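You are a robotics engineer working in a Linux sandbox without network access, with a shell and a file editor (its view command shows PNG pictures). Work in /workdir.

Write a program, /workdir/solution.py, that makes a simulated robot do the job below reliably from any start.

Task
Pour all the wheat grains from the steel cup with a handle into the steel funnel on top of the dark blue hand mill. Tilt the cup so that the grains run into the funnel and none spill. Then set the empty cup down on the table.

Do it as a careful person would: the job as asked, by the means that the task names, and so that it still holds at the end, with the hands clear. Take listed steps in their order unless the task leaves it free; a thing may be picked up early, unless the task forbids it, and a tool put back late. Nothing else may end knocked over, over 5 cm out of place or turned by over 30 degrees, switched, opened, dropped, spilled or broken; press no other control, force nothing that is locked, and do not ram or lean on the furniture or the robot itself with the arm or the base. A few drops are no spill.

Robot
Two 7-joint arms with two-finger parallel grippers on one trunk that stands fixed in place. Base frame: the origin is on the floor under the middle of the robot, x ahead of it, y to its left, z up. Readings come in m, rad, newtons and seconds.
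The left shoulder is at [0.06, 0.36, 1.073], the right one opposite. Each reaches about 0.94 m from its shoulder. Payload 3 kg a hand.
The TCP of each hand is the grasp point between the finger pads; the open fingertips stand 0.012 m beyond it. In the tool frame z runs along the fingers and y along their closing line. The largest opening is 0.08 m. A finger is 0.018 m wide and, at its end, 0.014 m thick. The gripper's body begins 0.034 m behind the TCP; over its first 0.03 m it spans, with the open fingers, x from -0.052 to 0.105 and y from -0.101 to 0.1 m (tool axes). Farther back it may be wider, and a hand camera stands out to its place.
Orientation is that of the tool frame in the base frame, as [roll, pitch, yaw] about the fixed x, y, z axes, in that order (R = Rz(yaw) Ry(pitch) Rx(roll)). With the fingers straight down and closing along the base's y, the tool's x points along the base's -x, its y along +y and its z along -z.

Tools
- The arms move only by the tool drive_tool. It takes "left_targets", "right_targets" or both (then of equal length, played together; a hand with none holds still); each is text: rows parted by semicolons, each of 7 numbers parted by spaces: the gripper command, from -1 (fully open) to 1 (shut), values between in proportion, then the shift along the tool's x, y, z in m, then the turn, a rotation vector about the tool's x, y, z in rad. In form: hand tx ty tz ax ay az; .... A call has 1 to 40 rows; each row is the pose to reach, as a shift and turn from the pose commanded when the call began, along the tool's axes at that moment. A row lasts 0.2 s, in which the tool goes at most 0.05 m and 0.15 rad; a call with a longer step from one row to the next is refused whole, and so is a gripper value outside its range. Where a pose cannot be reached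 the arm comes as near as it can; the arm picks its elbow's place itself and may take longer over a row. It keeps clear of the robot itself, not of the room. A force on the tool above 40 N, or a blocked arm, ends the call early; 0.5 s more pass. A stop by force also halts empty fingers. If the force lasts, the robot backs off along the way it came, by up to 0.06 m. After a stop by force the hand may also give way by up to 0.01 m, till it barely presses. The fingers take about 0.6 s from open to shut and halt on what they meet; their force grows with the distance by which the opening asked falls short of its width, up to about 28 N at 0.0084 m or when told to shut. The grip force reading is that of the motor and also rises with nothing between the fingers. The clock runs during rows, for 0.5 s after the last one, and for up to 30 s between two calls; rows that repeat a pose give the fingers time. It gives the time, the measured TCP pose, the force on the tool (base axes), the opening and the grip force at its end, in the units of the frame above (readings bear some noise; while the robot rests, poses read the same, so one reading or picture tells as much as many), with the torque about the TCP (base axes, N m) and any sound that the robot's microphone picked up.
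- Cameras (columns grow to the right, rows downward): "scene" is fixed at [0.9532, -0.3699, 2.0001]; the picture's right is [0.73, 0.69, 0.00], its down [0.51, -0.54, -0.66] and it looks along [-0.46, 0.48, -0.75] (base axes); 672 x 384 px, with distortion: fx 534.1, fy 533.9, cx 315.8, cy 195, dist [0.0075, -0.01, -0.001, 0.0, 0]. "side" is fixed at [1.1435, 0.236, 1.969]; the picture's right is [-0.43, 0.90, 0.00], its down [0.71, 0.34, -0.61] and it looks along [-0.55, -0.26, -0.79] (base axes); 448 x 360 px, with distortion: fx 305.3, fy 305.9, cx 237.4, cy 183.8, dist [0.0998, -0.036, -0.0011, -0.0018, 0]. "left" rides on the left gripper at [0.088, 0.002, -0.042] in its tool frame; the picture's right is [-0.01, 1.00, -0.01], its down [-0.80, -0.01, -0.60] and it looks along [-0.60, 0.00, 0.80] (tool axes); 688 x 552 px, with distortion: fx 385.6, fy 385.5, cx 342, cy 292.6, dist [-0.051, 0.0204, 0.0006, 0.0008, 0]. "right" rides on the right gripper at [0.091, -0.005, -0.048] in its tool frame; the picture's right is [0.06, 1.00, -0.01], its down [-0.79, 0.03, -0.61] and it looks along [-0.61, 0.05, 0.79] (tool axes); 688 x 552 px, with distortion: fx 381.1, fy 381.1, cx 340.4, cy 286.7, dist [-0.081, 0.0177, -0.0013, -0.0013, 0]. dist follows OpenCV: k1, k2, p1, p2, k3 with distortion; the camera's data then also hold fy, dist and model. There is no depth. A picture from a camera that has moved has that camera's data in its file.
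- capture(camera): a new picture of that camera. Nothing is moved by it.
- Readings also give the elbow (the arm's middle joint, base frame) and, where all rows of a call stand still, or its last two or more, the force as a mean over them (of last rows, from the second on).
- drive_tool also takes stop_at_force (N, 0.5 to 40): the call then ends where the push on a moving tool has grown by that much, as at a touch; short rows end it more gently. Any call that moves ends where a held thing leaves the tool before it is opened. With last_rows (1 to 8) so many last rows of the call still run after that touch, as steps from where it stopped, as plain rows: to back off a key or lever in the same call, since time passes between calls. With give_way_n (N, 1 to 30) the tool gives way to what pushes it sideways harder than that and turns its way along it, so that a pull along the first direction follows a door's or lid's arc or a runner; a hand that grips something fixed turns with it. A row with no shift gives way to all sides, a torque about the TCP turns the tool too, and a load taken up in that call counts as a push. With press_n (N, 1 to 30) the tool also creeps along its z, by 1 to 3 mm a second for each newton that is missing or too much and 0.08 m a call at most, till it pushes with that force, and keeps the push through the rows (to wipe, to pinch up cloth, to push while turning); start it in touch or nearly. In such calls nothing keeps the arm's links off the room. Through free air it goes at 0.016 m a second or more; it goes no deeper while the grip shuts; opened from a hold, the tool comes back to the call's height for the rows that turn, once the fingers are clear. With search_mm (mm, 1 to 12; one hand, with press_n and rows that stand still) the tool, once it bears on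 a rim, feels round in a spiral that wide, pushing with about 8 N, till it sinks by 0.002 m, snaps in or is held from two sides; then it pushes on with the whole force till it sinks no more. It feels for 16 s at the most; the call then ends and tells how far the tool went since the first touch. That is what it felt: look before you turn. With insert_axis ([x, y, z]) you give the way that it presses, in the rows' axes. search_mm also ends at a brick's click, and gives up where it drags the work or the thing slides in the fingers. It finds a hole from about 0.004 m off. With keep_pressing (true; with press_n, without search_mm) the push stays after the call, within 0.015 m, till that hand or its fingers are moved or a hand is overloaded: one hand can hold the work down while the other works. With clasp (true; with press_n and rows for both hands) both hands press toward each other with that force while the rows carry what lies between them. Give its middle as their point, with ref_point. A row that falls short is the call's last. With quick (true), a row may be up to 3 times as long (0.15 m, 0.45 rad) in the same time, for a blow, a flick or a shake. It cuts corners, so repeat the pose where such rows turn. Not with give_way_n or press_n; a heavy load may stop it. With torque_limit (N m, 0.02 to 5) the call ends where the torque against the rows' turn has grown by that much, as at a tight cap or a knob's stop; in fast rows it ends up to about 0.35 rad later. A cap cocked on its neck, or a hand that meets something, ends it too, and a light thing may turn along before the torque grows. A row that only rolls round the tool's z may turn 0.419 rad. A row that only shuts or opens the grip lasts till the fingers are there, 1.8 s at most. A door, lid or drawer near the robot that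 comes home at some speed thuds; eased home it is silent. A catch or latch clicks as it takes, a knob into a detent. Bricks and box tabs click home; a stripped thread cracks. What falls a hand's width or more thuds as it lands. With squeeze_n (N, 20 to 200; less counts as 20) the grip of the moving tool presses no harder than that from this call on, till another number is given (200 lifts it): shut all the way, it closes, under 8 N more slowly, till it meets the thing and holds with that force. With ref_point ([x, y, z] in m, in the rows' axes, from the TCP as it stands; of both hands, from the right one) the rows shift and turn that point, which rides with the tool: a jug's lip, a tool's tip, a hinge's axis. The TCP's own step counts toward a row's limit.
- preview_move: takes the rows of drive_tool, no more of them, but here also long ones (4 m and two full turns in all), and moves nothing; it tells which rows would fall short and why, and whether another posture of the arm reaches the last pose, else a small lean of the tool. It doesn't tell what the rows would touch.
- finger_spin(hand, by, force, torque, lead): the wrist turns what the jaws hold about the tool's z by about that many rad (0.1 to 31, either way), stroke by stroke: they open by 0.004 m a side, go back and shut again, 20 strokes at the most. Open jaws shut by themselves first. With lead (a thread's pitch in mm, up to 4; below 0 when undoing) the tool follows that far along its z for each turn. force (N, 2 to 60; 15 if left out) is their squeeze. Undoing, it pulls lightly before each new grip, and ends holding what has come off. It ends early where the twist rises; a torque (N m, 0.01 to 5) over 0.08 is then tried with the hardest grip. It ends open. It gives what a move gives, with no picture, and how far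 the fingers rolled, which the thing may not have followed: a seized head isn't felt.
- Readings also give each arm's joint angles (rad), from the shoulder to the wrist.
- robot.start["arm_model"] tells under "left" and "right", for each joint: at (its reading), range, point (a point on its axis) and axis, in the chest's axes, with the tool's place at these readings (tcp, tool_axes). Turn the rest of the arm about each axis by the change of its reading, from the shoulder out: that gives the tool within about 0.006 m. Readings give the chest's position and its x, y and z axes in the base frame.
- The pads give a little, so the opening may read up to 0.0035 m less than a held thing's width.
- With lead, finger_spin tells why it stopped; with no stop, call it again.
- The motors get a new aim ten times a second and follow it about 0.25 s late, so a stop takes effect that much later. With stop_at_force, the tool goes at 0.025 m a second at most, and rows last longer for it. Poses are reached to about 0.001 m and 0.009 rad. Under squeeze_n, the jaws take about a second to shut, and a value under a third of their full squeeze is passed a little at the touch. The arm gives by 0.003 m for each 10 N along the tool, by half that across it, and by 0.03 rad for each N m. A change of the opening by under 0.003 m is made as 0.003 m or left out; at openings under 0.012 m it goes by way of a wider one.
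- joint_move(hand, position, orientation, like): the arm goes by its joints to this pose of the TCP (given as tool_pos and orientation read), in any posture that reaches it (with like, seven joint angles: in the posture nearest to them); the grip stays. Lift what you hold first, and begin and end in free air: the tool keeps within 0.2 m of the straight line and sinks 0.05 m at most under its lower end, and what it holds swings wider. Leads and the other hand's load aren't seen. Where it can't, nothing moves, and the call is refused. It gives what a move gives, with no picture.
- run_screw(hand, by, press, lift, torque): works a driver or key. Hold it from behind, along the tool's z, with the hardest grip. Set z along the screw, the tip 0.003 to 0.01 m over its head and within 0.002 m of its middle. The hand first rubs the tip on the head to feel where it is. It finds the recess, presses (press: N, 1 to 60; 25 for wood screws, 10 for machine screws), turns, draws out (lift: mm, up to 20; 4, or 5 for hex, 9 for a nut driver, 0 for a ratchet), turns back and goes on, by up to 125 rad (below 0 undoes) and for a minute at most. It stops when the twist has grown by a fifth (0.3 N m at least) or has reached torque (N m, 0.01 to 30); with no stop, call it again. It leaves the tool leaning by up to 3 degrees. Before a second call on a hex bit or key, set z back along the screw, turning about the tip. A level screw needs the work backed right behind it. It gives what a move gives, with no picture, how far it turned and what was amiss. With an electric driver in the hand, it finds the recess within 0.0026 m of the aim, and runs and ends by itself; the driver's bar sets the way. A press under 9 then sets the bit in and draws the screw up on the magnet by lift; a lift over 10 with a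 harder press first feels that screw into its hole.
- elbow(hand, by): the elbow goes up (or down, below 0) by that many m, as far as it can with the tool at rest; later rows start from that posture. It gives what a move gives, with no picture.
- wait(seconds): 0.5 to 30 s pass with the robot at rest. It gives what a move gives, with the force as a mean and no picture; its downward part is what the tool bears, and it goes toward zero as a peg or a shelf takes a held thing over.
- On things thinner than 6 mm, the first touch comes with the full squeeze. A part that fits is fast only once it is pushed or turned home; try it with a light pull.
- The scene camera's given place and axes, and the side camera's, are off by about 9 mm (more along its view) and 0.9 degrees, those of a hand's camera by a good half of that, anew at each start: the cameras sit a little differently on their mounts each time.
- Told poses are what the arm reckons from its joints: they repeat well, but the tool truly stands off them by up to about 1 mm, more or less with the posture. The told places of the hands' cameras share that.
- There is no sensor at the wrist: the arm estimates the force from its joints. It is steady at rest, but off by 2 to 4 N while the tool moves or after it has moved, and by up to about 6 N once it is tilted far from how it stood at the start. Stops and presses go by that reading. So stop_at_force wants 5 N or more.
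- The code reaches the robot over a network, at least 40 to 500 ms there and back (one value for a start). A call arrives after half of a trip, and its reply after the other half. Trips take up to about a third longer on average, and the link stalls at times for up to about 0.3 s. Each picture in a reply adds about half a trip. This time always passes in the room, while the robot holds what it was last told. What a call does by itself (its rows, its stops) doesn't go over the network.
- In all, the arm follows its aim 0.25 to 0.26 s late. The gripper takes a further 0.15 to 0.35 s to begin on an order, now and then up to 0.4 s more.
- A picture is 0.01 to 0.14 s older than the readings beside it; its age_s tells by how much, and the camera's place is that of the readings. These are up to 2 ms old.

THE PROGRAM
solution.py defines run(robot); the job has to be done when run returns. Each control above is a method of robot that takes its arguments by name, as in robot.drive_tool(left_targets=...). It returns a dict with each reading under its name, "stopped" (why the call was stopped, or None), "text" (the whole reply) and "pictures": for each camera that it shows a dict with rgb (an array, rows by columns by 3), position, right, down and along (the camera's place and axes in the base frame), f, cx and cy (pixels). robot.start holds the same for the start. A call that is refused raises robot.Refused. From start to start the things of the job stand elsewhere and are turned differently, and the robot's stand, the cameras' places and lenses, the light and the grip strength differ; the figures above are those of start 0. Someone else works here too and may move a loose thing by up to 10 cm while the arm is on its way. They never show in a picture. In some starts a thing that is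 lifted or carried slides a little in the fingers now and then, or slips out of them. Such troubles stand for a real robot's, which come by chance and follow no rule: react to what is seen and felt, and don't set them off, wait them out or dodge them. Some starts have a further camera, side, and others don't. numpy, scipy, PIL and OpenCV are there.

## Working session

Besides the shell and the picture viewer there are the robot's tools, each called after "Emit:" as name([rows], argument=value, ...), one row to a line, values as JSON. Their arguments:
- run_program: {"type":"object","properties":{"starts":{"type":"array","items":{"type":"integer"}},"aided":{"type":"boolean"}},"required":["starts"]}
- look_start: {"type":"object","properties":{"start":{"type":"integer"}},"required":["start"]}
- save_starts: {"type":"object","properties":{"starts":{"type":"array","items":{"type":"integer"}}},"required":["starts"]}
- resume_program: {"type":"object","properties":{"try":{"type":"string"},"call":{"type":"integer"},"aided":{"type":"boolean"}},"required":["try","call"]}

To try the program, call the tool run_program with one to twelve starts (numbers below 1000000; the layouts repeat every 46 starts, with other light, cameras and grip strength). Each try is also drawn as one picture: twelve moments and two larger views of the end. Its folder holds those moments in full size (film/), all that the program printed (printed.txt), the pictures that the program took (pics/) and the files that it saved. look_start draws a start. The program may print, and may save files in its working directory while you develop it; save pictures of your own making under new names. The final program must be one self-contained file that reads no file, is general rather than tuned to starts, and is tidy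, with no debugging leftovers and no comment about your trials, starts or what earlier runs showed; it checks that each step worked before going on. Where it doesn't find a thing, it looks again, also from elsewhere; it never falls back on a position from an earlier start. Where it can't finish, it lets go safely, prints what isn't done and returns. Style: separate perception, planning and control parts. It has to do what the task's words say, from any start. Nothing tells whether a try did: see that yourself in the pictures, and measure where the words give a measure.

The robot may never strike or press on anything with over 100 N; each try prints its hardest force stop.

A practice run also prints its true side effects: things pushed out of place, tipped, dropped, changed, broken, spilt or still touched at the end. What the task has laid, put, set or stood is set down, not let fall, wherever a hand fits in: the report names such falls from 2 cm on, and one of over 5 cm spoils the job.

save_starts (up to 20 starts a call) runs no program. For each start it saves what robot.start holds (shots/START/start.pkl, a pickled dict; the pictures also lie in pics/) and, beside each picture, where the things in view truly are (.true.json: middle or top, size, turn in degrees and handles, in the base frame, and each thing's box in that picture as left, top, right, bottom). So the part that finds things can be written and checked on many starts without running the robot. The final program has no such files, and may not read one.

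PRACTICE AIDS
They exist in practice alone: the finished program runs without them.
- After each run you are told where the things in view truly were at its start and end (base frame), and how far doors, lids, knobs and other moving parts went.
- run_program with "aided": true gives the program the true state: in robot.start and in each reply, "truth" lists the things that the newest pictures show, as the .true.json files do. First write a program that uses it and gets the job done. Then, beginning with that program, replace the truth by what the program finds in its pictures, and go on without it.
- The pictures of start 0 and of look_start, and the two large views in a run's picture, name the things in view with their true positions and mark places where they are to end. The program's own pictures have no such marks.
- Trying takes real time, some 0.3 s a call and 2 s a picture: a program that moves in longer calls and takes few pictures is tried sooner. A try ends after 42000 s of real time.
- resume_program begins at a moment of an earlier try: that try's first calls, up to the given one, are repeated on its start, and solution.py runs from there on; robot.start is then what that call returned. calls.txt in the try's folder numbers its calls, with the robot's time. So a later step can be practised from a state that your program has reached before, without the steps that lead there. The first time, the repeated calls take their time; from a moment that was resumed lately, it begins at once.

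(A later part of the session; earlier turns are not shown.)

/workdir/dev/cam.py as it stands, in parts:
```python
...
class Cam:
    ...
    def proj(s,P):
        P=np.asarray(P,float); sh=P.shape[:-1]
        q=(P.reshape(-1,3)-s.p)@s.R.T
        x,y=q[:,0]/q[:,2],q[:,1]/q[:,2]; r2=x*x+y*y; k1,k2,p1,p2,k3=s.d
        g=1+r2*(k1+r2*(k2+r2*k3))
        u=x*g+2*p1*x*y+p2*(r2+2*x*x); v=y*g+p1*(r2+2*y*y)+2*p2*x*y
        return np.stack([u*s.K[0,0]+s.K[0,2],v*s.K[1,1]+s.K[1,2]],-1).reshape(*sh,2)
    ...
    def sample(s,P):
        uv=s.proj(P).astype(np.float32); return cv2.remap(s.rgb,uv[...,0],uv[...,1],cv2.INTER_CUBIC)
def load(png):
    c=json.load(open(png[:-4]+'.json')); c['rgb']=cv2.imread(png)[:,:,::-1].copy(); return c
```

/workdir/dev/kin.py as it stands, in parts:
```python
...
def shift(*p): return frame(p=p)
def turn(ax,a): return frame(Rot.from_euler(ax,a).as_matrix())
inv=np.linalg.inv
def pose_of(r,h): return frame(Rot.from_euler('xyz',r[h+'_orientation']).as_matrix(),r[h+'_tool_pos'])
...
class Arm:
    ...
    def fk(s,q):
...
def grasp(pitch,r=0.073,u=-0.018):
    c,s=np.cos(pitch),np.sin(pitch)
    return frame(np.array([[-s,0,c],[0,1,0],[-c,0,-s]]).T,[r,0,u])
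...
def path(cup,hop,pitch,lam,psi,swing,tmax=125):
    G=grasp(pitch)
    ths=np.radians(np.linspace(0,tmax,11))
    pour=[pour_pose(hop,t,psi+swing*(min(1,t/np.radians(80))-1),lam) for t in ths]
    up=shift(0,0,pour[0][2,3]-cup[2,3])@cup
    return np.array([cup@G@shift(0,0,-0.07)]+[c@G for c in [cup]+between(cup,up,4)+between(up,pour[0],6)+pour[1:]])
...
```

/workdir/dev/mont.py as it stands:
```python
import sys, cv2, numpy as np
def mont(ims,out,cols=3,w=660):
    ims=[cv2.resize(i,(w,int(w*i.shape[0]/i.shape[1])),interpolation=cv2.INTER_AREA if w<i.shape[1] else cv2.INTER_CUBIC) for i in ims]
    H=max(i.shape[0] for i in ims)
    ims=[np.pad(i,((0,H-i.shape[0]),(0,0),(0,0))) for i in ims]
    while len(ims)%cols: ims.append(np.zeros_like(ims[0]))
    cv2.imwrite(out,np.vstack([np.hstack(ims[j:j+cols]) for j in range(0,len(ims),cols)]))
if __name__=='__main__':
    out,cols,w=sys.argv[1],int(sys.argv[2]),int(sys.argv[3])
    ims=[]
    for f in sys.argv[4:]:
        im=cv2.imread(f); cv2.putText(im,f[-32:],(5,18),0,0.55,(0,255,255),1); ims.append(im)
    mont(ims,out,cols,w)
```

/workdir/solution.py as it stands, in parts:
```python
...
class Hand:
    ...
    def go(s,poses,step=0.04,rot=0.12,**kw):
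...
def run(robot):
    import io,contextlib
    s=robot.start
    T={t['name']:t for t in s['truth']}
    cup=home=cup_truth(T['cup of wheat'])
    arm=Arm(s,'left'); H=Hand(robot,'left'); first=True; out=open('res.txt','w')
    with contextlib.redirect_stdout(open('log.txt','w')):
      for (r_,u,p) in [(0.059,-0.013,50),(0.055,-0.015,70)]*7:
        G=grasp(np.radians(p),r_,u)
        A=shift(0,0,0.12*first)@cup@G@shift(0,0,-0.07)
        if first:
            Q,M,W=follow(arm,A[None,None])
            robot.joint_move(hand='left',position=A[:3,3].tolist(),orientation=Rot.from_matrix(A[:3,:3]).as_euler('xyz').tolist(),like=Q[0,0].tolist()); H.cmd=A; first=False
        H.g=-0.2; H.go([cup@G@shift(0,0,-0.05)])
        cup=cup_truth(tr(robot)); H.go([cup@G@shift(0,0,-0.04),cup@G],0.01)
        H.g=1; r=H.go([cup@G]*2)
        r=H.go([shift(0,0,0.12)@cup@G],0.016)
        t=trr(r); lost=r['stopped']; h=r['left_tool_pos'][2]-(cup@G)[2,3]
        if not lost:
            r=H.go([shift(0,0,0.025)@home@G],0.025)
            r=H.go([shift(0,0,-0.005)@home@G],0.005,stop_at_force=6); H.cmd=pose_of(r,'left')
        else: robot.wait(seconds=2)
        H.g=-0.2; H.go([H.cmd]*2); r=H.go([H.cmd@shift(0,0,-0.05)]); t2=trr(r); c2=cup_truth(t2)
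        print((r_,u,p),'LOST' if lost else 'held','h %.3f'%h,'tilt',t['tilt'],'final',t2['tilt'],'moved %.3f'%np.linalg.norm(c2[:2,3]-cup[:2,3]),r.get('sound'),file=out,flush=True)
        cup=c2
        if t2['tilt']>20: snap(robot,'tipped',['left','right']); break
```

```bash
cd /workdir; tail -n 3 runs/006_start1/log.txt | cut -c1-300; python3 dev/mont.py viz/m.png 3 660 runs/006_start1/tipped_*.png $(ls runs/006_start1/film/*.png | tail -1) $(ls runs/005_start27/pics/*_left.png | tail -3|head -1) $(ls runs/005_start27/film/*.png | tail -1) $(ls runs/005_start24/pics/*_left.png | sed -n 6p)
```

```text
left err [-0.2 -0.   0.5] 0.002 gap 0.0478 0.1 F [-2.8, -1.0, -0.3] [-0.27, 0.01, -0.11] [0.115, 0.321, -0.066, 1.932, -0.925, 0.489, -1.73] {'stopped': None, 'time_s': 118.4}
left err [-0.2  0.1  0.4] 0.001 gap 0.0478 0.1 F [-1.8, 0.3, 1.1] [-0.17, 0.24, -0.08] [0.133, 0.199, -0.038, 2.002, -0.885, 0.553, -1.756] {'stopped': None, 'time_s': 119.4}
tipped [('cup of wheat', [0.756, 0.325, 0.897], -154.0, 37, {'foot_top_z': [0.818, 0.976]}), ("grain mill's hopper", [0.706, -0.183, 1.175], -6.0, 0, {'foot_top_z': [1.129, 1.221]})]
```

View /workdir/viz/m.png

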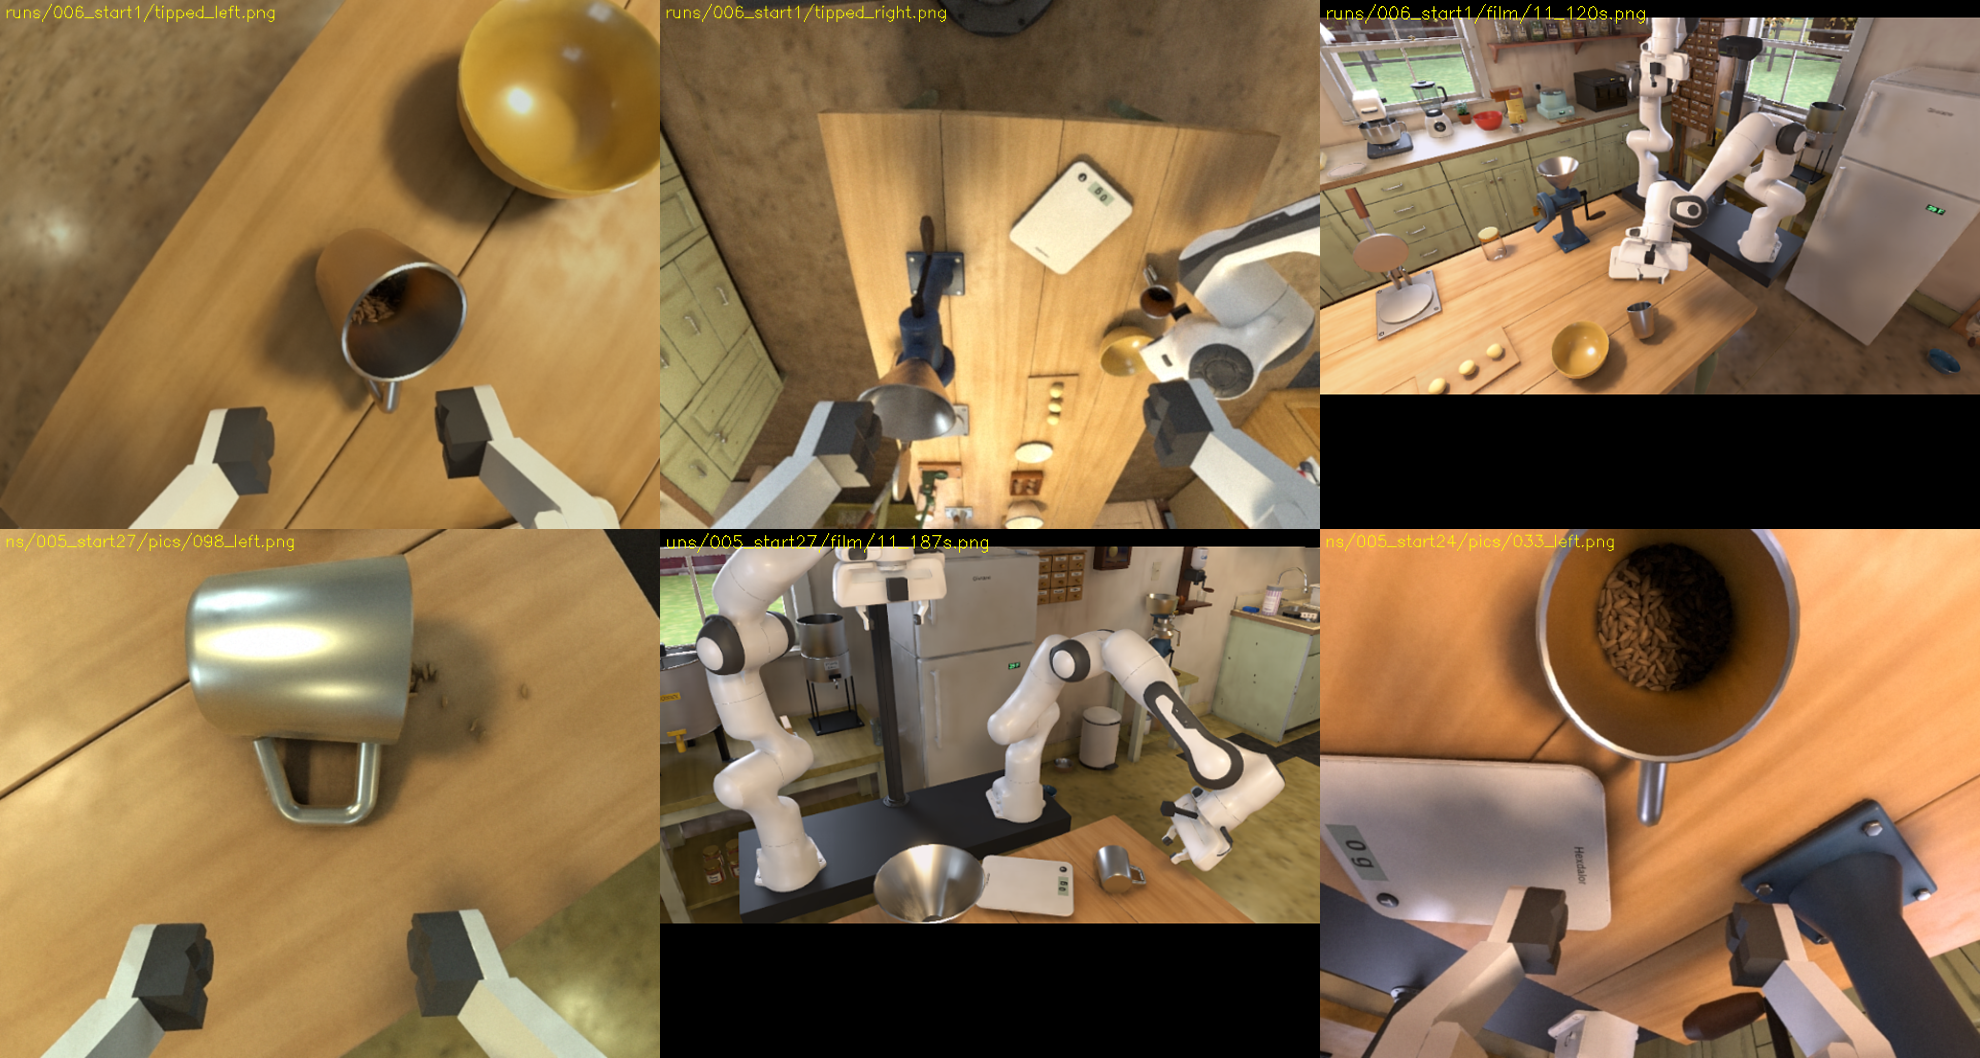

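```bash
cd /workdir; python3 - <<'E'
import sys; sys.path.insert(0,'dev')
from kin import *
s=pickle.load(open('shots/24/start.pkl','rb')); a=Arm(s,'left')
an=np.linspace(0,6.28,60); rim=np.c_[0.686+0.075*np.cos(an),-0.085+0.075*np.sin(an),an*0+1.222]
for q in [[0.489,0.286,0.168,1.92,-0.883,1.056,-1.173],[0.452,0.19,0.169,1.772,-0.819,1.237,-1.393],[0.468,0.155,0.187,1.759,-0.798,1.295,-1.401],[0.367, 0.133, 0.202, 1.672, -0.745, 1.257, -1.585]]:
    T,P,A=a.fk(np.array(q)); L=(inv(T[0])@np.c_[rim,an*0+1].T).T[:,:3]; k=np.hypot(L[:,0],L[:,1]).argmin()
    print(T[0,:3,3].round(3),'nearest funnel rim point in tool axes',L[k].round(3),'wrist',np.linalg.norm(rim-P[0,5],axis=1).min().round(3))
E
python3 - <<'E'
s=open('/workdir/solution.py').read()
s=s.replace("[(0.059,-0.013,50),(0.055,-0.015,70)]*7","[(0.055,-0.015,70),(0.038,-0.014,65),(0.038,-0.014,65),(0.038,-0.014,65)]*5")
s=s.replace("        A=shift(0,0,0.12*first)","        if r_<0.04: G=shift(0,r_*(1 if home[1,0]>0 else -1),u)@grasp(np.radians(p),0,0)\n        A=shift(0,0,0.12*first)")
s=s.replace("H.go([H.cmd@shift(0,0,-0.05)])","H.go([H.cmd@shift(0,0,-0.06)])").replace("H.go([cup@G@shift(0,0,-0.05)])","H.go([cup@G@shift(0,0,-0.06)])")
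open('/workdir/solution.py','w').write(s)
E
```

```text
[0.615 0.068 1.013] nearest funnel rim point in tool axes [ 0.059  0.091 -0.222] wrist 0.17
[0.64  0.1   1.133] nearest funnel rim point in tool axes [-0.014  0.081 -0.136] wrist 0.184
[0.623 0.091 1.156] nearest funnel rim point in tool axes [-0.017  0.087 -0.106] wrist 0.201
[0.656 0.121 1.209] nearest funnel rim point in tool axes [-0.063  0.1   -0.069] wrist 0.232
```

Emit:
run_program(starts=[1,16,27], aided=true)

```text
start 1: the program ran to its end; ended at 258 s after 179 calls; force stops 0; side effects: none; picture: runs/007_start1/film.png
truly, at the start (base frame, m): cup of wheat middle [0.784, 0.361, 0.899], turned -145.0 degrees; grain mill's hopper middle [0.706, -0.183, 1.175], turned -6.0 degrees
truly, at the end (base frame, m): cup of wheat middle [0.781, 0.371, 0.899], turned -146.0 degrees; grain mill's hopper middle [0.706, -0.183, 1.175], turned -6.0 degrees; yellow bowl middle [0.964, 0.285, 0.892], turned -58.0 degrees; kitchen scale middle [0.589, 0.118, 0.866], turned -133.0 degrees; kitchen scale tare button middle [0.489, 0.136, 0.876], slid to -0.0 (shut 0.0, open 0.002)
truly, parts that move: kitchen scale tare button slides from 0 (shut) to 2 (open) mm: -0 at the start, -0 to -0 on the way, -0 at the end

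start 16: the program ran to its end; ended at 298 s after 180 calls; force stops 0; side effects: none; picture: runs/007_start16/film.png
truly, at the start (base frame, m): cup of wheat middle [0.597, 0.386, 0.895], turned -97.0 degrees; grain mill's hopper middle [0.643, -0.243, 1.17], turned -4.0 degrees
truly, at the end (base frame, m): cup of wheat middle [0.589, 0.391, 0.895], turned -96.0 degrees; grain mill's hopper middle [0.643, -0.243, 1.17], turned -4.0 degrees; yellow bowl middle [0.833, 0.184, 0.888], turned 27.0 degrees; kitchen scale middle [0.493, 0.058, 0.861], turned -134.0 degrees; kitchen scale tare button middle [0.393, 0.078, 0.871], slid to -0.0 (shut 0.0, open 0.002)
truly, parts that move: kitchen scale tare button slides from 0 (shut) to 2 (open) mm: -0 at the start, -0 to -0 on the way, -0 at the end

start 27: the program ran to its end; ended at 168 s after 118 calls; force stops 0; side effects: wheat cup tipped; something was spilt; picture: runs/007_start27/film.png
truly, at the start (base frame, m): cup of wheat middle [0.637, 0.286, 0.905], turned 104.0 degrees; grain mill's hopper middle [0.741, -0.16, 1.18], turned 4.0 degrees
truly, at the end (base frame, m): cup of wheat middle [0.566, 0.325, 0.89], turned 65.0 degrees; grain mill's hopper middle [0.741, -0.16, 1.18], turned 4.0 degrees; kitchen scale tare button middle [0.489, 0.241, 0.881], slid to -0.0 (shut 0.0, open 0.002); kitchen scale middle [0.489, 0.139, 0.871], turned 147.0 degrees
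truly, parts that move: kitchen scale tare button slides from 0 (shut) to 2 (open) mm: -0 at the start, -0 to -0 on the way, -0 at the end; grain mill crank grip turns from 0 (shut) to 360 (open) degrees: 0 at the start, 0 to 0 on the way, 0 at the end; grain mill crank turns from 0 (shut) to 360 (open) degrees: 0 at the start, 0 to 0 on the way, 0 at the end
```

```bash
cd /workdir; tail -n 20 runs/007_*/res.txt
```

```text
==> runs/007_start1/res.txt <==
(0.055, -0.015, 70) LOST h 0.062 tilt 0 final 0 moved 0.009 None
(0.038, -0.014, 65) held h 0.120 tilt 10 final 0 moved 0.025 None
(0.038, -0.014, 65) held h 0.120 tilt 11 final 0 moved 0.005 None
(0.038, -0.014, 65) held h 0.120 tilt 12 final 0 moved 0.001 None
(0.055, -0.015, 70) held h 0.120 tilt 0 final 0 moved 0.020 None
(0.038, -0.014, 65) held h 0.119 tilt 7 final 0 moved 0.013 None
(0.038, -0.014, 65) held h 0.120 tilt 10 final 0 moved 0.007 None
(0.038, -0.014, 65) held h 0.119 tilt 11 final 0 moved 0.001 None
(0.055, -0.015, 70) LOST h 0.087 tilt 7 final 0 moved 0.006 None
(0.038, -0.014, 65) held h 0.120 tilt 9 final 0 moved 0.004 None
(0.038, -0.014, 65) held h 0.120 tilt 10 final 0 moved 0.005 None
(0.038, -0.014, 65) held h 0.120 tilt 7 final 0 moved 0.014 None
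(0.055, -0.015, 70) held h 0.120 tilt 0 final 0 moved 0.007 None
(0.038, -0.014, 65) held h 0.120 tilt 7 final 0 moved 0.008 None
(0.038, -0.014, 65) held h 0.120 tilt 15 final 0 moved 0.016 None
(0.038, -0.014, 65) held h 0.120 tilt 7 final 0 moved 0.015 None
(0.055, -0.015, 70) held h 0.120 tilt 0 final 0 moved 0.010 None
(0.038, -0.014, 65) held h 0.119 tilt 6 final 0 moved 0.008 None
(0.038, -0.014, 65) held h 0.120 tilt 7 final 0 moved 0.001 None
(0.038, -0.014, 65) held h 0.120 tilt 6 final 0 moved 0.001 None

==> runs/007_start16/res.txt <==
(0.055, -0.015, 70) held h 0.120 tilt 0 final 0 moved 0.000 None
(0.038, -0.014, 65) held h 0.120 tilt 6 final 0 moved 0.011 None
(0.038, -0.014, 65) held h 0.121 tilt 12 final 0 moved 0.014 None
(0.038, -0.014, 65) held h 0.120 tilt 7 final 0 moved 0.016 None
(0.055, -0.015, 70) held h 0.119 tilt 0 final 0 moved 0.010 None
(0.038, -0.014, 65) held h 0.121 tilt 7 final 0 moved 0.009 None
(0.038, -0.014, 65) held h 0.119 tilt 7 final 0 moved 0.003 None
(0.038, -0.014, 65) held h 0.120 tilt 11 final 0 moved 0.013 None
(0.055, -0.015, 70) held h 0.120 tilt 0 final 0 moved 0.019 None
(0.038, -0.014, 65) held h 0.120 tilt 6 final 0 moved 0.011 None
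(0.038, -0.014, 65) held h 0.120 tilt 6 final 0 moved 0.002 None
(0.038, -0.014, 65) held h 0.121 tilt 7 final 0 moved 0.003 None
(0.055, -0.015, 70) LOST h 0.080 tilt 27 final 0 moved 0.007 None
(0.038, -0.014, 65) held h 0.120 tilt 6 final 0 moved 0.007 None
(0.038, -0.014, 65) held h 0.120 tilt 11 final 0 moved 0.015 None
(0.038, -0.014, 65) held h 0.120 tilt 7 final 0 moved 0.012 None
(0.055, -0.015, 70) held h 0.120 tilt 0 final 0 moved 0.011 None
(0.038, -0.014, 65) held h 0.120 tilt 13 final 0 moved 0.023 None
(0.038, -0.014, 65) held h 0.120 tilt 13 final 0 moved 0.003 None
(0.038, -0.014, 65) held h 0.121 tilt 6 final 0 moved 0.015 None

==> runs/007_start27/res.txt <==
(0.055, -0.015, 70) LOST h 0.084 tilt 14 final 0 moved 0.018 None
(0.038, -0.014, 65) held h 0.120 tilt 6 final 0 moved 0.023 None
(0.038, -0.014, 65) held h 0.119 tilt 10 final 0 moved 0.011 None
(0.038, -0.014, 65) held h 0.120 tilt 6 final 0 moved 0.014 None
(0.055, -0.015, 70) held h 0.120 tilt 0 final 0 moved 0.009 None
(0.038, -0.014, 65) held h 0.120 tilt 6 final 0 moved 0.008 None
(0.038, -0.014, 65) held h 0.120 tilt 7 final 0 moved 0.003 None
(0.038, -0.014, 65) held h 0.119 tilt 7 final 0 moved 0.001 None
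(0.055, -0.015, 70) held h 0.119 tilt 0 final 0 moved 0.010 None
(0.038, -0.014, 65) held h 0.120 tilt 7 final 0 moved 0.009 None
(0.038, -0.014, 65) held h 0.120 tilt 7 final 0 moved 0.001 None
(0.038, -0.014, 65) held h 0.120 tilt 7 final 0 moved 0.001 None
(0.055, -0.015, 70) LOST h 0.080 tilt 85 final 85 moved 0.091 None
```

```bash
cd /workdir; cat > dev/fing.py <<'E'
import sys; sys.path.insert(0,'dev')
from kin import *; from cam import *; from mont import mont
ims=[]
for i in range(34):
    s=pickle.load(open(f'shots/{i}/start.pkl','rb'))
    for h in ['left','right']:
        c=Cam(s['pictures'][h]); T=pose_of(s,h)
        c.p=(inv(T)@np.r_[c.p,1])[:3]; c.R=c.R@T[:3,:3]
        if h=='left' or i<5: print(i,h,c.p.round(3),c.R[2].round(2),c.R[0].round(2),c.K[0,0],c.K[:2,2],c.rgb.shape,c.d[0],[s['pictures'][k]['rgb'].shape[:2] for k in('scene','side')])
        if i<6:
            for sg in [-1,1]:
                u=c.proj([0,sg*0.048,0]); k=3.5
                M=np.array([[k,0,250-k*u[0]],[0,k,230-k*u[1]]])
                im=cv2.warpAffine(c.rgb[:,:,::-1],M,(500,500),flags=cv2.INTER_CUBIC)
                B=np.array([[x,sg*y,z] for x in(-.009,.009) for y in(.04,.054) for z in(-.006,.012)])
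                uv=c.proj(B)@M[:,:2].T+M[:,2]
                for a in range(8):
                    for b in(1,2,4):
                        if not a&b: cv2.line(im,tuple(uv[a].round().astype(int)),tuple(uv[a|b].round().astype(int)),(0,255,0),1)
                ims.append(im)
mont(ims[:16],'viz/m.png',4,450)
E
python3 dev/fing.py
```

```text
0 left [ 0.088  0.002 -0.042] [-0.6 -0.   0.8] [-0.01  1.   -0.  ] 385.6 [342.  292.6] (552, 688, 3) -0.051 [(384, 672), (360, 448)]
0 right [ 0.09  -0.004 -0.048] [-0.61  0.04  0.79] [ 0.06  1.   -0.01] 381.1 [340.4 286.7] (552, 688, 3) -0.081 [(384, 672), (360, 448)]
1 left [ 0.091  0.005 -0.049] [-0.55 -0.06  0.83] [-0.12  0.99 -0.01] 381.7 [360.8 276.9] (552, 688, 3) -0.0748 [(384, 672), (360, 448)]
1 right [ 0.092  0.004 -0.047] [-0.55  0.01  0.83] [-0.05  1.   -0.04] 364.3 [364.6 271.6] (552, 688, 3) -0.1125 [(384, 672), (360, 448)]
2 left [ 0.094 -0.005 -0.048] [-0.62 -0.    0.79] [0.05 1.   0.04] 369.5 [338.4 283.5] (552, 688, 3) -0.0797 [(384, 672), (360, 448)]
2 right [ 0.09   0.003 -0.047] [-0.59  0.01  0.81] [-0.    1.   -0.02] 394.8 [341.3 283.6] (552, 688, 3) -0.0699 [(384, 672), (360, 448)]
3 left [ 0.086 -0.006 -0.043] [-0.63 -0.06  0.78] [-0.01  1.    0.07] 357.3 [335.1 278.5] (552, 688, 3) -0.1132 [(384, 672), (360, 448)]
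3 right [ 0.083  0.001 -0.043] [-0.62  0.02  0.79] [ 0.02  1.   -0.01] 384.0 [351.3 287.6] (552, 688, 3) -0.1208 [(384, 672), (360, 448)]
4 left [ 0.09   0.002 -0.045] [-0.57 -0.04  0.82] [-0.05  1.    0.02] 362.2 [334.2 277.4] (552, 688, 3) -0.059 [(384, 672), (360, 448)]
4 right [ 0.09  -0.004 -0.046] [-0.62 -0.02  0.79] [-0.07  1.   -0.03] 402.5 [347.1 281. ] (552, 688, 3) -0.1172 [(384, 672), (360, 448)]
5 left [ 0.086 -0.006 -0.045] [-0.61 -0.06  0.79] [-0.02  1.    0.06] 353.3 [364.6 263.5] (552, 688, 3) -0.0815 [(384, 672), (360, 448)]
6 left [ 0.089 -0.001 -0.045] [-0.61  0.04  0.79] [0.08 1.   0.  ] 403.9 [353.7 292.6] (552, 688, 3) -0.122 [(384, 672), (360, 448)]
7 left [ 0.087 -0.001 -0.045] [-0.5  -0.05  0.86] [0.04 1.   0.08] 349.9 [357.3 268.2] (552, 688, 3) -0.1116 [(384, 672), (360, 448)]
8 left [ 0.085  0.002 -0.043] [-0.54 -0.02  0.84] [-0.01  1.    0.01] 341.2 [323.4 281.7] (552, 688, 3) -0.0635 [(384, 672), (360, 448)]
9 left [ 0.089  0.    -0.044] [-0.58  0.03  0.81] [0.09 1.   0.03] 360.5 [350.1 278.8] (552, 688, 3) -0.0821 [(384, 672), (360, 448)]
10 left [ 0.085 -0.    -0.043] [-0.6  0.   0.8] [-0.07  1.   -0.05] 398.3 [342.5 272.7] (552, 688, 3) -0.0523 [(384, 672), (360, 448)]
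11 left [ 0.089 -0.004 -0.044] [-0.56 -0.03  0.83] [-0.06  1.   -0.01] 417.0 [355.5 289.3] (552, 688, 3) -0.0754 [(384, 672), (360, 448)]
12 left [ 0.086 -0.005 -0.044] [-0.55  0.04  0.83] [ 0.08  1.   -0.  ] 392.2 [358.3 273.9] (552, 688, 3) -0.0791 [(384, 672), (360, 448)]
13 left [ 0.089 -0.006 -0.048] [-0.51 -0.01  0.86] [-0.08  1.   -0.03] 391.0 [323.4 285.2] (552, 688, 3) -0.0707 [(384, 672), (360, 448)]
14 left [ 0.093 -0.005 -0.048] [-0.51 -0.02  0.86] [-0.02  1.    0.02] 339.2 [335.5 270. ] (552, 688, 3) -0.0582 [(384, 672), (360, 448)]
15 left [ 0.093  0.005 -0.044] [-0.5  -0.04  0.87] [-0.07  1.   -0.  ] 352.8 [347.7 274.1] (552, 688, 3) -0.0787 [(384, 672), (360, 448)]
16 left [ 0.087 -0.004 -0.043] [-0.49 -0.02  0.87] [0.01 1.   0.03] 374.3 [343.8 271.4] (552, 688, 3) -0.1095 [(384, 672), (360, 448)]
17 left [ 0.087  0.006 -0.047] [-0.62  0.02  0.79] [-0.01  1.   -0.03] 357.6 [337.5 269.9] (552, 688, 3) -0.0554 [(384, 672), (360, 448)]
18 left [ 0.092 -0.003 -0.046] [-0.59  0.05  0.81] [ 0.06  1.   -0.02] 368.8 [332.3 270.2] (552, 688, 3) -0.0898 [(384, 672), (360, 448)]
19 left [ 0.09   0.006 -0.049] [-0.54  0.01  0.84] [0.07 1.   0.03] 410.0 [351.7 282.6] (552, 688, 3) -0.0772 [(384, 672), (360, 448)]
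20 left [ 0.092  0.005 -0.043] [-0.54 -0.    0.84] [0.01 1.   0.01] 354.6 [347.4 267.5] (552, 688, 3) -0.0904 [(384, 672), (360, 448)]
21 left [ 0.086 -0.001 -0.044] [-0.51  0.05  0.86] [0.12 0.99 0.01] 377.5 [336.6 287.4] (552, 688, 3) -0.0965 [(384, 672), (360, 448)]
22 left [ 0.09   0.006 -0.046] [-0.62  0.07  0.79] [ 0.    1.   -0.08] 359.5 [337.4 283.6] (552, 688, 3) -0.1075 [(384, 672), (360, 448)]
23 left [ 0.088  0.006 -0.048] [-0.59  0.01  0.81] [ 0.01  1.   -0.  ] 344.8 [348.2 281.7] (552, 688, 3) -0.0616 [(384, 672), (360, 448)]
24 left [ 0.092 -0.004 -0.044] [-0.63  0.04  0.78] [0.08 1.   0.02] 343.7 [348.3 276.9] (552, 688, 3) -0.0726 [(384, 672), (360, 448)]
25 left [ 0.089 -0.001 -0.047] [-0.56 -0.04  0.83] [-0.07  1.   -0.  ] 339.5 [336.4 279.4] (552, 688, 3) -0.1122 [(384, 672), (360, 448)]
26 left [ 0.086 -0.003 -0.046] [-0.59  0.03  0.8 ] [-0.06  1.   -0.08] 356.7 [351.4 279.9] (552, 688, 3) -0.1111 [(384, 672), (360, 448)]
27 left [ 0.086  0.003 -0.043] [-0.63  0.03  0.78] [-0.01  1.   -0.05] 389.1 [336.2 280. ] (552, 688, 3) -0.0519 [(384, 672), (360, 448)]
28 left [ 0.088 -0.005 -0.043] [-0.57  0.02  0.82] [0.07 1.   0.02] 395.0 [339.  266.1] (552, 688, 3) -0.0559 [(384, 672), (360, 448)]
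29 left [ 0.088  0.003 -0.046] [-0.55 -0.    0.84] [-0.07  1.   -0.05] 343.7 [341.6 286.3] (552, 688, 3) -0.0925 [(384, 672), (360, 448)]
30 left [ 0.089 -0.001 -0.045] [-0.62 -0.03  0.79] [-0.06  1.   -0.  ] 352.7 [346.8 268.4] (552, 688, 3) -0.1101 [(384, 672), (360, 448)]
31 left [ 0.085 -0.004 -0.043] [-0.58 -0.01  0.81] [0.07 1.   0.07] 322.0 [350.7 280.1] (552, 688, 3) -0.0754 [(384, 672), (360, 448)]
32 left [ 0.084  0.002 -0.045] [-0.61  0.03  0.79] [-0.07  0.99 -0.09] 362.8 [323.4 264.8] (552, 688, 3) -0.0617 [(384, 672), (360, 448)]
33 left [ 0.09  -0.003 -0.046] [-0.56  0.    0.83] [-0.04  1.   -0.03] 366.0 [326.7 284.6] (552, 688, 3) -0.057 [(384, 672), (360, 448)]
```

View /workdir/viz/m.png

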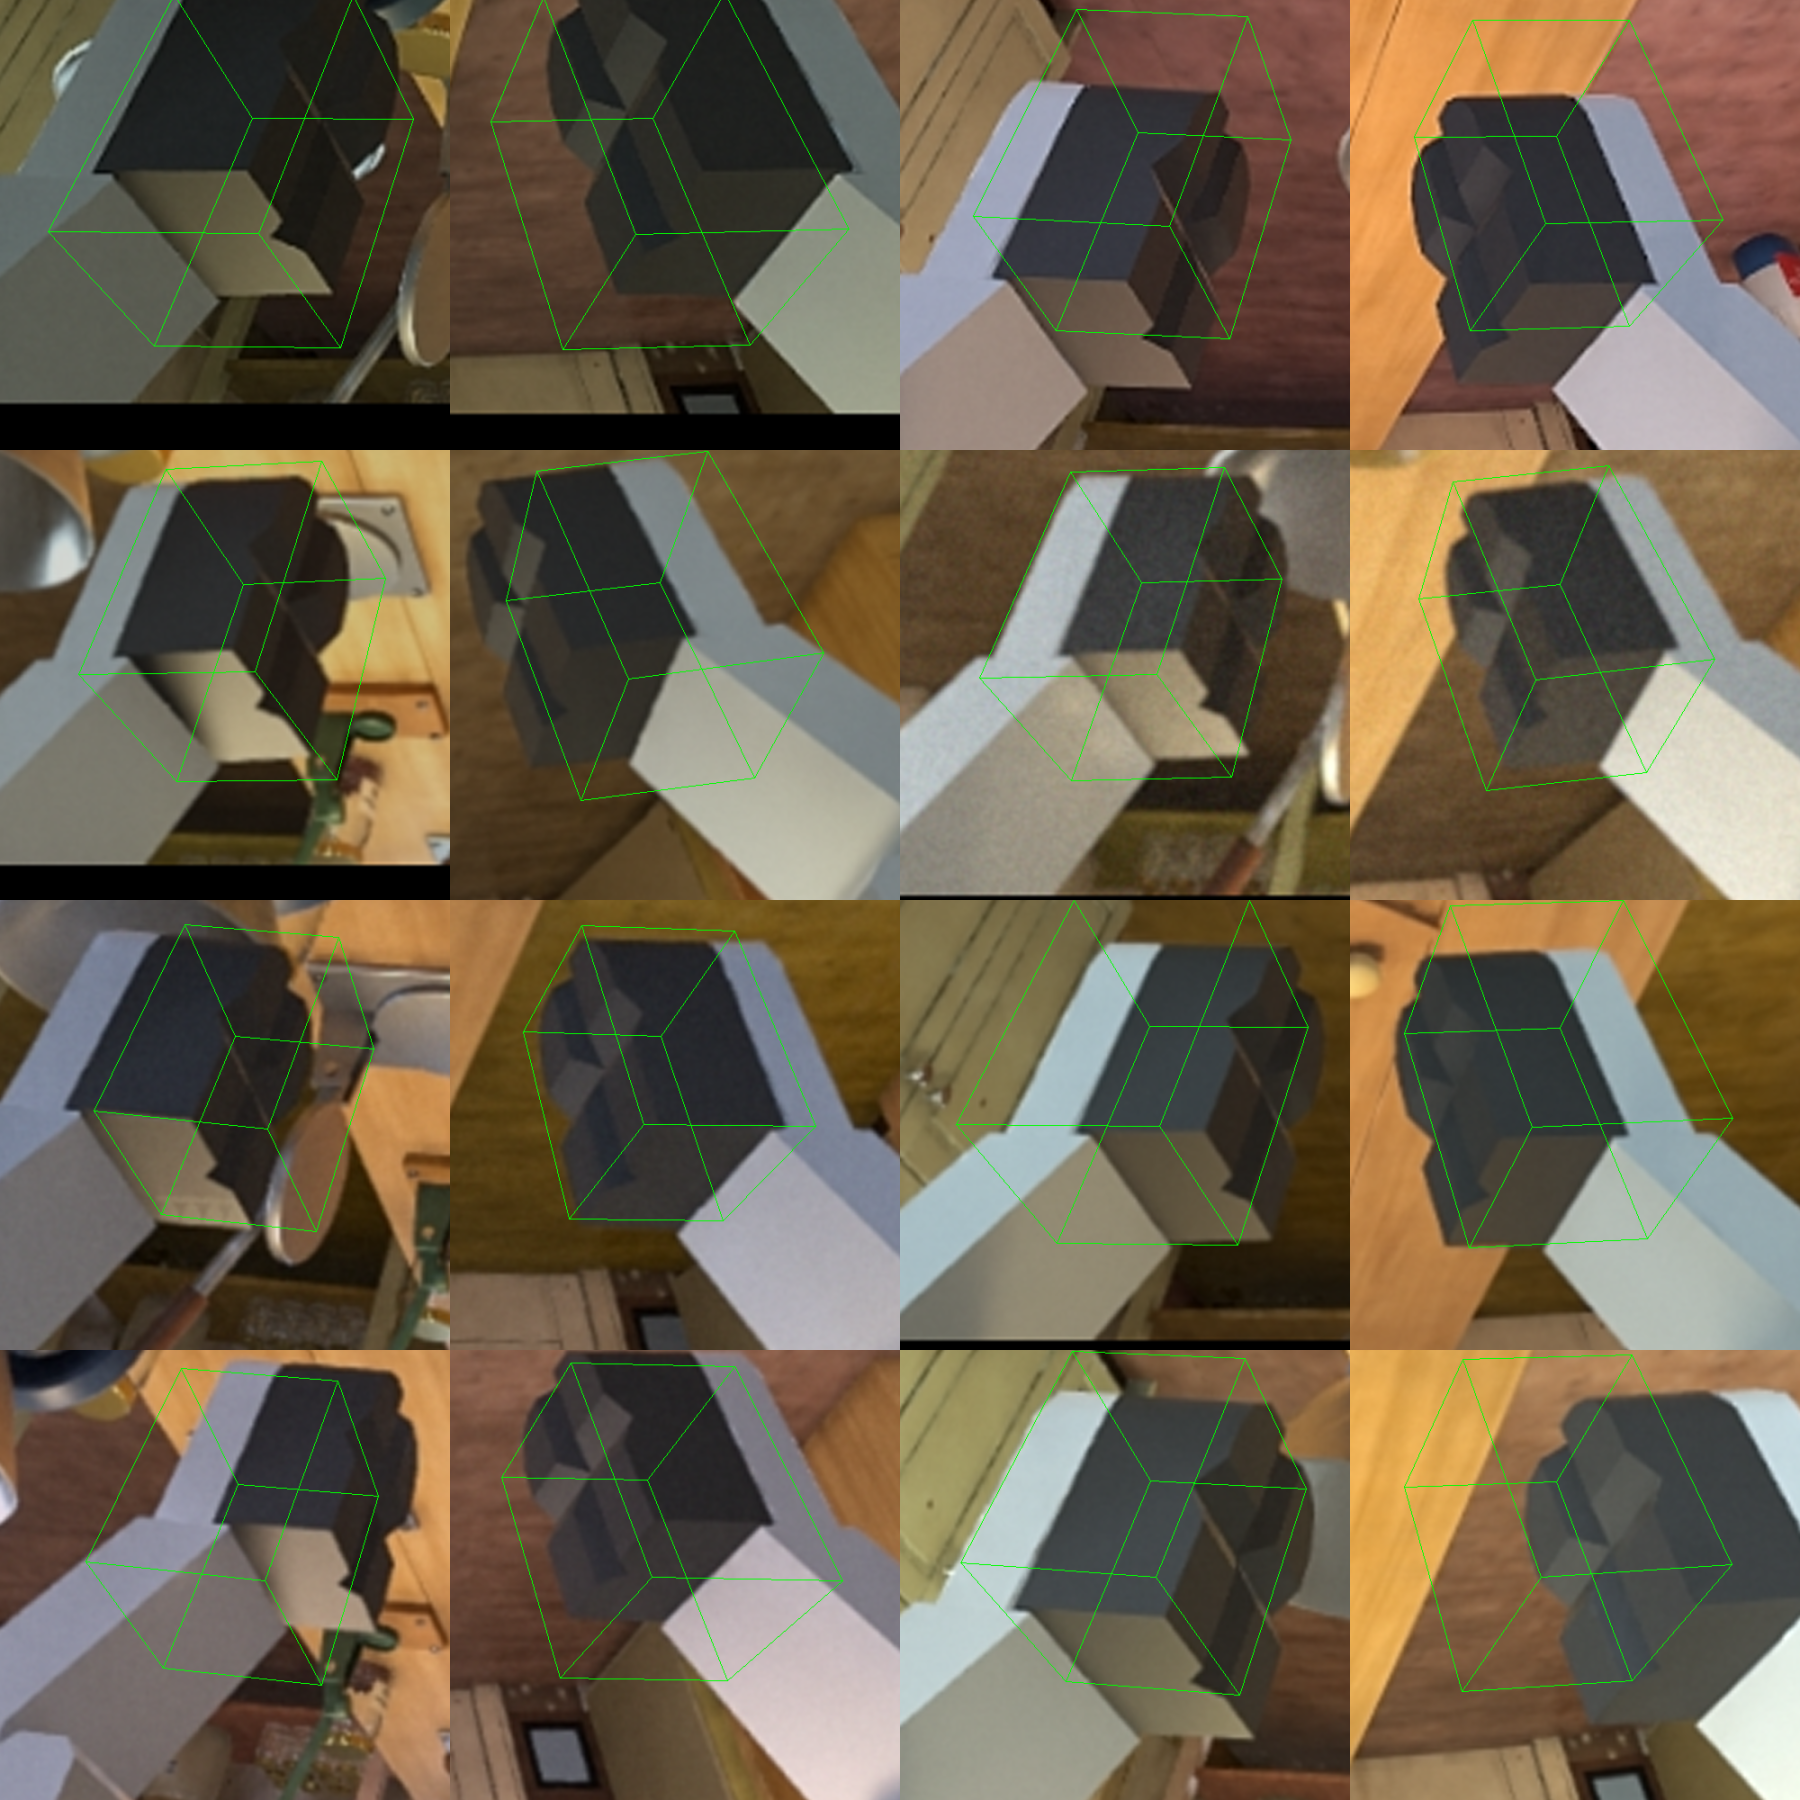

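```bash
cd /workdir; cat > dev/fing2.py <<'E'
import sys; sys.path.insert(0,'dev')
from kin import *; from cam import *; from mont import mont
ims=[]; O=[]
def grid(c,r,n): a=np.linspace(-r,r,n); return c+np.stack(np.meshgrid(a,a,a),-1).reshape(-1,3)
def pts(y,z): y,z=np.broadcast_arrays(y,z); return np.array([[0.009,s*a,b] for s in(-1,1) for a,b in zip(y,z)])
Z=np.linspace(-0.0055,0.011,12); Y=np.linspace(0.043,0.053,6)
for i in range(34):
    s=pickle.load(open(f'shots/{i}/start.pkl','rb'))
    for h in ['left','right']:
        c=Cam(s['pictures'][h]); T=pose_of(s,h); rgb=c.rgb
        c.p=(inv(T)@np.r_[c.p,1])[:3]; c.R=c.R@T[:3,:3]
        c.rgb=np.log(cv2.GaussianBlur(rgb.astype(np.float32),(0,0),1)+10)
        o=np.zeros(3)
        for r,n,d in [(0.015,25,0.001),(0.002,17,0.0004)]:
            g=grid(o,r,n)[:,None]
            A=(c.sample(g+pts(0.0503+d,Z))-c.sample(g+pts(0.0503-d,Z))).min(2).clip(-1,1)
            B=np.abs(c.sample(g+pts(Y,0.0115+d))-c.sample(g+pts(Y,0.0115-d))).max(2).clip(0,0.7)
            sc=A.mean(1)+0.5*B.mean(1); o=g[sc.argmax(),0]
        O.append(o); print(i,h,(o*1000).round(1),sc.max().round(2),A[sc.argmax()].mean().round(2),end=' | ')
        c.rgb=rgb; y,z=np.meshgrid(np.r_[np.arange(-0.1,-0.03,0.0005),np.arange(0.03,0.1,0.0005)],np.arange(0.02,-0.03,-0.0005))
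        ims.append(c.sample(np.stack([y*0+0.009,y,z],-1)+o)[:,:,::-1].copy())
    print()
print(np.mean(O,0)*1000,np.std(O,0)*1000)
m=cv2.resize(np.mean(ims,0).astype(np.uint8),None,fx=7,fy=7,interpolation=cv2.INTER_CUBIC); m[::70,::3]=255; m[::3,::70]=255
mont(ims,'viz/m.png',7,ims[0].shape[1]); a=cv2.imread('viz/m.png'); cv2.imwrite('viz/m.png',np.vstack([a,m]))
E
time python3 dev/fing2.py
cat > dev/lip.py <<'E'
import sys; sys.path.insert(0,'dev')
from kin import *
S=[[0,y,-0.052,0.018] for y in np.linspace(-.085,.085,11)]+[[0,y,-0.078,0.032] for y in np.linspace(-.072,.072,7)]+[[0.09,0,-0.046,0.022],[0.07,0,-0.075,0.012],[0.05,0,-0.1,0.012],[-0.035,0,-0.055,0.025]]+[[0,0,z,0.05] for z in(-.12,-.16,-.2,-.24)]
S=np.array(S)
def funnel(P):
    r=np.hypot(P[...,0],P[...,1])-0.077; z=P[...,2]; d=np.array([-0.055,-0.092]); d/=np.linalg.norm(d)
    t=r*d[0]+z*d[1]; n=-r*d[1]+z*d[0]
    return np.where((r>0)&(t<0),np.hypot(r,z),np.maximum(z,n))
for ph in [40,50,60,70]:
  for lam in [80,95,110,125,140]:
    G=shift(0.039,0,-0.011)@turn('y',np.radians(5))@turn('z',-np.pi/2)@grasp(np.radians(ph),0,0)
    o=[];st=1
    for th in [80,90,100,110,120,130]:
        T=shift(-0.02,0,0)@turn('y',np.radians(th))@shift(-0.04,0,0)@turn('z',-np.radians(lam))@G
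        P=S[:,:3]@T[:3,:3].T+T[:3,3]; hs=np.arange(0,0.15,0.002)
        D=funnel(P+hs[:,None,None]*[0,0,1])-S[:,3]; k=np.argmax(D.min(1)>0.012); o.append('%3d(%2d)'%(hs[k]*1000,D[k].argmin()))
        t=np.linspace(0,0.12,10); v=0.35*np.array([np.sin(np.radians(th)),0,np.cos(np.radians(th))]); F=[-0.02,0,0]+t[:,None]*v+t[:,None]**2*[0,0,-4.9]
        st=min(st,(np.linalg.norm(P[:,None]-F,axis=2)-S[:,3:]).min())
    print(ph,lam,*o,'stream gap %.3f'%st,'tool z up',T[2,2].round(2))
E
python3 dev/lip.py
```

```text
0 left [ 6.5  1.8 -1. ] 1.1 0.84 | 0 right [-2.7 -2.  -4.7] 1.09 0.8 | 
1 left [-2.5 -3.2  1.3] 0.88 0.7 | 1 right [-0.5  1.8 -0.2] 0.88 0.66 | 
2 left [ 5.8 -2.5 -4.7] 0.96 0.71 | 2 right [-7.8  0.3  1.5] 1.02 0.75 | 
3 left [-3.2  3.   4.3] 0.99 0.72 | 3 right [ 5.8  5.5 -7.2] 1.05 0.8 | 
4 left [ 1.8  4.8 -6.2] 1.04 0.76 | 4 right [-1.5  0.5 -0.2] 1.04 0.79 | 
5 left [-1.2 -1.2  0. ] 0.8 0.61 | 5 right [-4.5 -0.5  0.5] 1.09 0.79 | 
6 left [-2.  1. -5.] 1.0 0.75 | 6 right [ 3.   3.  -2.5] 1.0 0.77 | 
7 left [-2.2 -4.  -6.2] 1.05 0.74 | 7 right [-6.8  2.   3.5] 1.04 0.77 | 
8 left [-0.2 -1.5 -1. ] 1.04 0.77 | 8 right [ 5.3  0.7 -7. ] 0.96 0.7 | 
9 left [-8.  -0.5 10.8] 0.85 0.64 | 9 right [-9.7  5.8  7. ] 0.96 0.7 | 
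10 left [ 7.2 -1.5 -2.8] 0.94 0.74 | 10 right [ 2.5  0.7 -5. ] 1.01 0.73 | 
11 left [-5.   2.3 -1.5] 1.03 0.73 | 11 right [-2.   2.5 -6. ] 1.06 0.81 | 
12 left [ 3.  0. -3.] 0.91 0.72 | 12 right [-10.5   6.3   8.2] 0.92 0.68 | 
13 left [ 3.5  3.2 -3.5] 0.96 0.71 | 13 right [-3.2  3.2  0.3] 1.04 0.74 | 
14 left [-5.5 -4.5 -3.7] 0.9 0.64 | 14 right [-4.5  5.5  4. ] 0.97 0.74 | 
15 left [1.  1.5 2.3] 1.06 0.79 | 15 right [ 3.2  3.5 -1.2] 0.86 0.62 | 
16 left [-12.2  -2.7   2. ] 0.9 0.72 | 16 right [-9.2  2.5 17. ] 0.8 0.63 | 
17 left [-5.7  2.8  6.8] 0.9 0.67 | 17 right [-3.  2.  9.] 1.01 0.73 | 
18 left [  4.   -1.7 -14. ] 1.08 0.82 | 18 right [-4.2  5.3 -1. ] 0.95 0.73 | 
19 left [ 2.8 -0.7  0. ] 1.07 0.75 | 19 right [-2.2  0.  -0.5] 0.95 0.71 | 
20 left [-9.5  0.  12.5] 0.84 0.63 | 20 right [ 2.5  4.  -1. ] 1.0 0.77 | 
21 left [ 1.3 -2.  -2.2] 0.96 0.68 | 21 right [-14.   -1.7  14.5] 0.87 0.62 | 
22 left [ 6.3 -0.5 -6.7] 1.04 0.76 | 22 right [-4.5  2.5  9.2] 0.9 0.75 | 
23 left [ 3.5 -1.5 -5.5] 0.91 0.72 | 23 right [ 1.3  5.  -7.5] 1.15 0.81 | 
24 left [ 4.5  0.8 -3.8] 0.86 0.66 | 24 right [-4.2 -1.7  4.5] 0.96 0.72 | 
25 left [-1.7 -4.2 -4.5] 0.93 0.71 | 25 right [-1.5  2.5 -3. ] 0.97 0.71 | 
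26 left [-2.5  4.8  6.8] 0.93 0.66 | 26 right [0.7 1.8 2.3] 0.93 0.68 | 
27 left [ 3.8  1.8 -6.2] 1.01 0.78 | 27 right [2.5 2.3 0.3] 0.97 0.71 | 
28 left [ 0.5 -2.2 -3.2] 0.94 0.75 | 28 right [-1.7  0.3  4.3] 0.89 0.67 | 
29 left [-3.2  1.5  8.2] 0.93 0.72 | 29 right [ 1.3  0.  -1. ] 0.93 0.69 | 
30 left [ 5.8 -2.5 -2.5] 0.91 0.71 | 30 right [-4.5 -1.7  1.5] 0.82 0.6 | 
31 left [ 4.  -2.5 -8.2] 0.88 0.69 | 31 right [-0.2  2.  -6. ] 1.06 0.77 | 
32 left [-3.8  0.5  9. ] 0.86 0.69 | 32 right [-7.   3.2 -3.2] 0.97 0.72 | 
33 left [ 3.2 -0.5 -3.2] 0.93 0.69 | 33 right [-6.8  2.8  4. ] 0.95 0.73 | 
[-1.31617647  0.86397059 -0.01838235] [4.86728606 2.61831566 5.86949307]
40 80  10(18)  26(18)  40(18)  56(18)  70(18)  84(18) stream gap 0.044 tool z up -0.16
40 95   0(18)  12(18)  28(18)  44(18)  60(18)  74(18) stream gap 0.056 tool z up -0.18
40 110   0(18)   0(18)  14(18)  30(18)  46(18)  62(18) stream gap 0.063 tool z up -0.15
40 125   0( 0)   0(18)   0(18)  14(18)  32(18)  50(18) stream gap 0.059 tool z up -0.09
40 140   0( 0)   0( 0)   4( 0)  10( 0)  18(11)  36(18) stream gap 0.052 tool z up 0.0
50 80  28(18)  42(18)  56(18)  70(18)  82(18)  92(18) stream gap 0.030 tool z up 0.01
50 95  16(18)  30(18)  44(18)  58(18)  72(18)  84(18) stream gap 0.044 tool z up -0.0
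50 110   2(18)  16(18)  30(18)  44(18)  58(18)  72(18) stream gap 0.058 tool z up 0.01
50 125   0(18)   0(18)  12(18)  26(18)  42(18)  58(18) stream gap 0.054 tool z up 0.06
50 140   0( 0)   2( 0)   8( 0)  16( 0)  28(11)  42(18) stream gap 0.047 tool z up 0.13
60 80  44(18)  58(18)  70(18)  80(18)  90(18) 100(18) stream gap 0.018 tool z up 0.19
60 95  32(18)  46(18)  58(18)  70(18)  82(18)  90(18) stream gap 0.035 tool z up 0.17
60 110  18(18)  30(18)  44(18)  56(18)  68(18)  80(18) stream gap 0.051 tool z up 0.17
60 125   0(18)  12(18)  24(18)  38(18)  52(18)  64(18) stream gap 0.049 tool z up 0.21
60 140   0( 0)   6( 0)  14( 0)  24(11)  38(11)  52(11) stream gap 0.042 tool z up 0.26
70 80  60(18)  70(18)  82(18)  90(18)  98(18) 102(18) stream gap 0.011 tool z up 0.35
70 95  48(18)  60(18)  70(18)  80(18)  88(18)  94(18) stream gap 0.030 tool z up 0.34
70 110  34(18)  44(18)  54(18)  66(18)  74(18)  82(18) stream gap 0.047 tool z up 0.33
70 125  14(18)  24(18)  34(18)  46(18)  56(18)  68(18) stream gap 0.043 tool z up 0.35
70 140   4( 0)  12( 0)  20(11)  34(11)  48(11)  60(11) stream gap 0.035 tool z up 0.39
real	0m10.109s
user	0m17.622s
sys	0m2.029s
```

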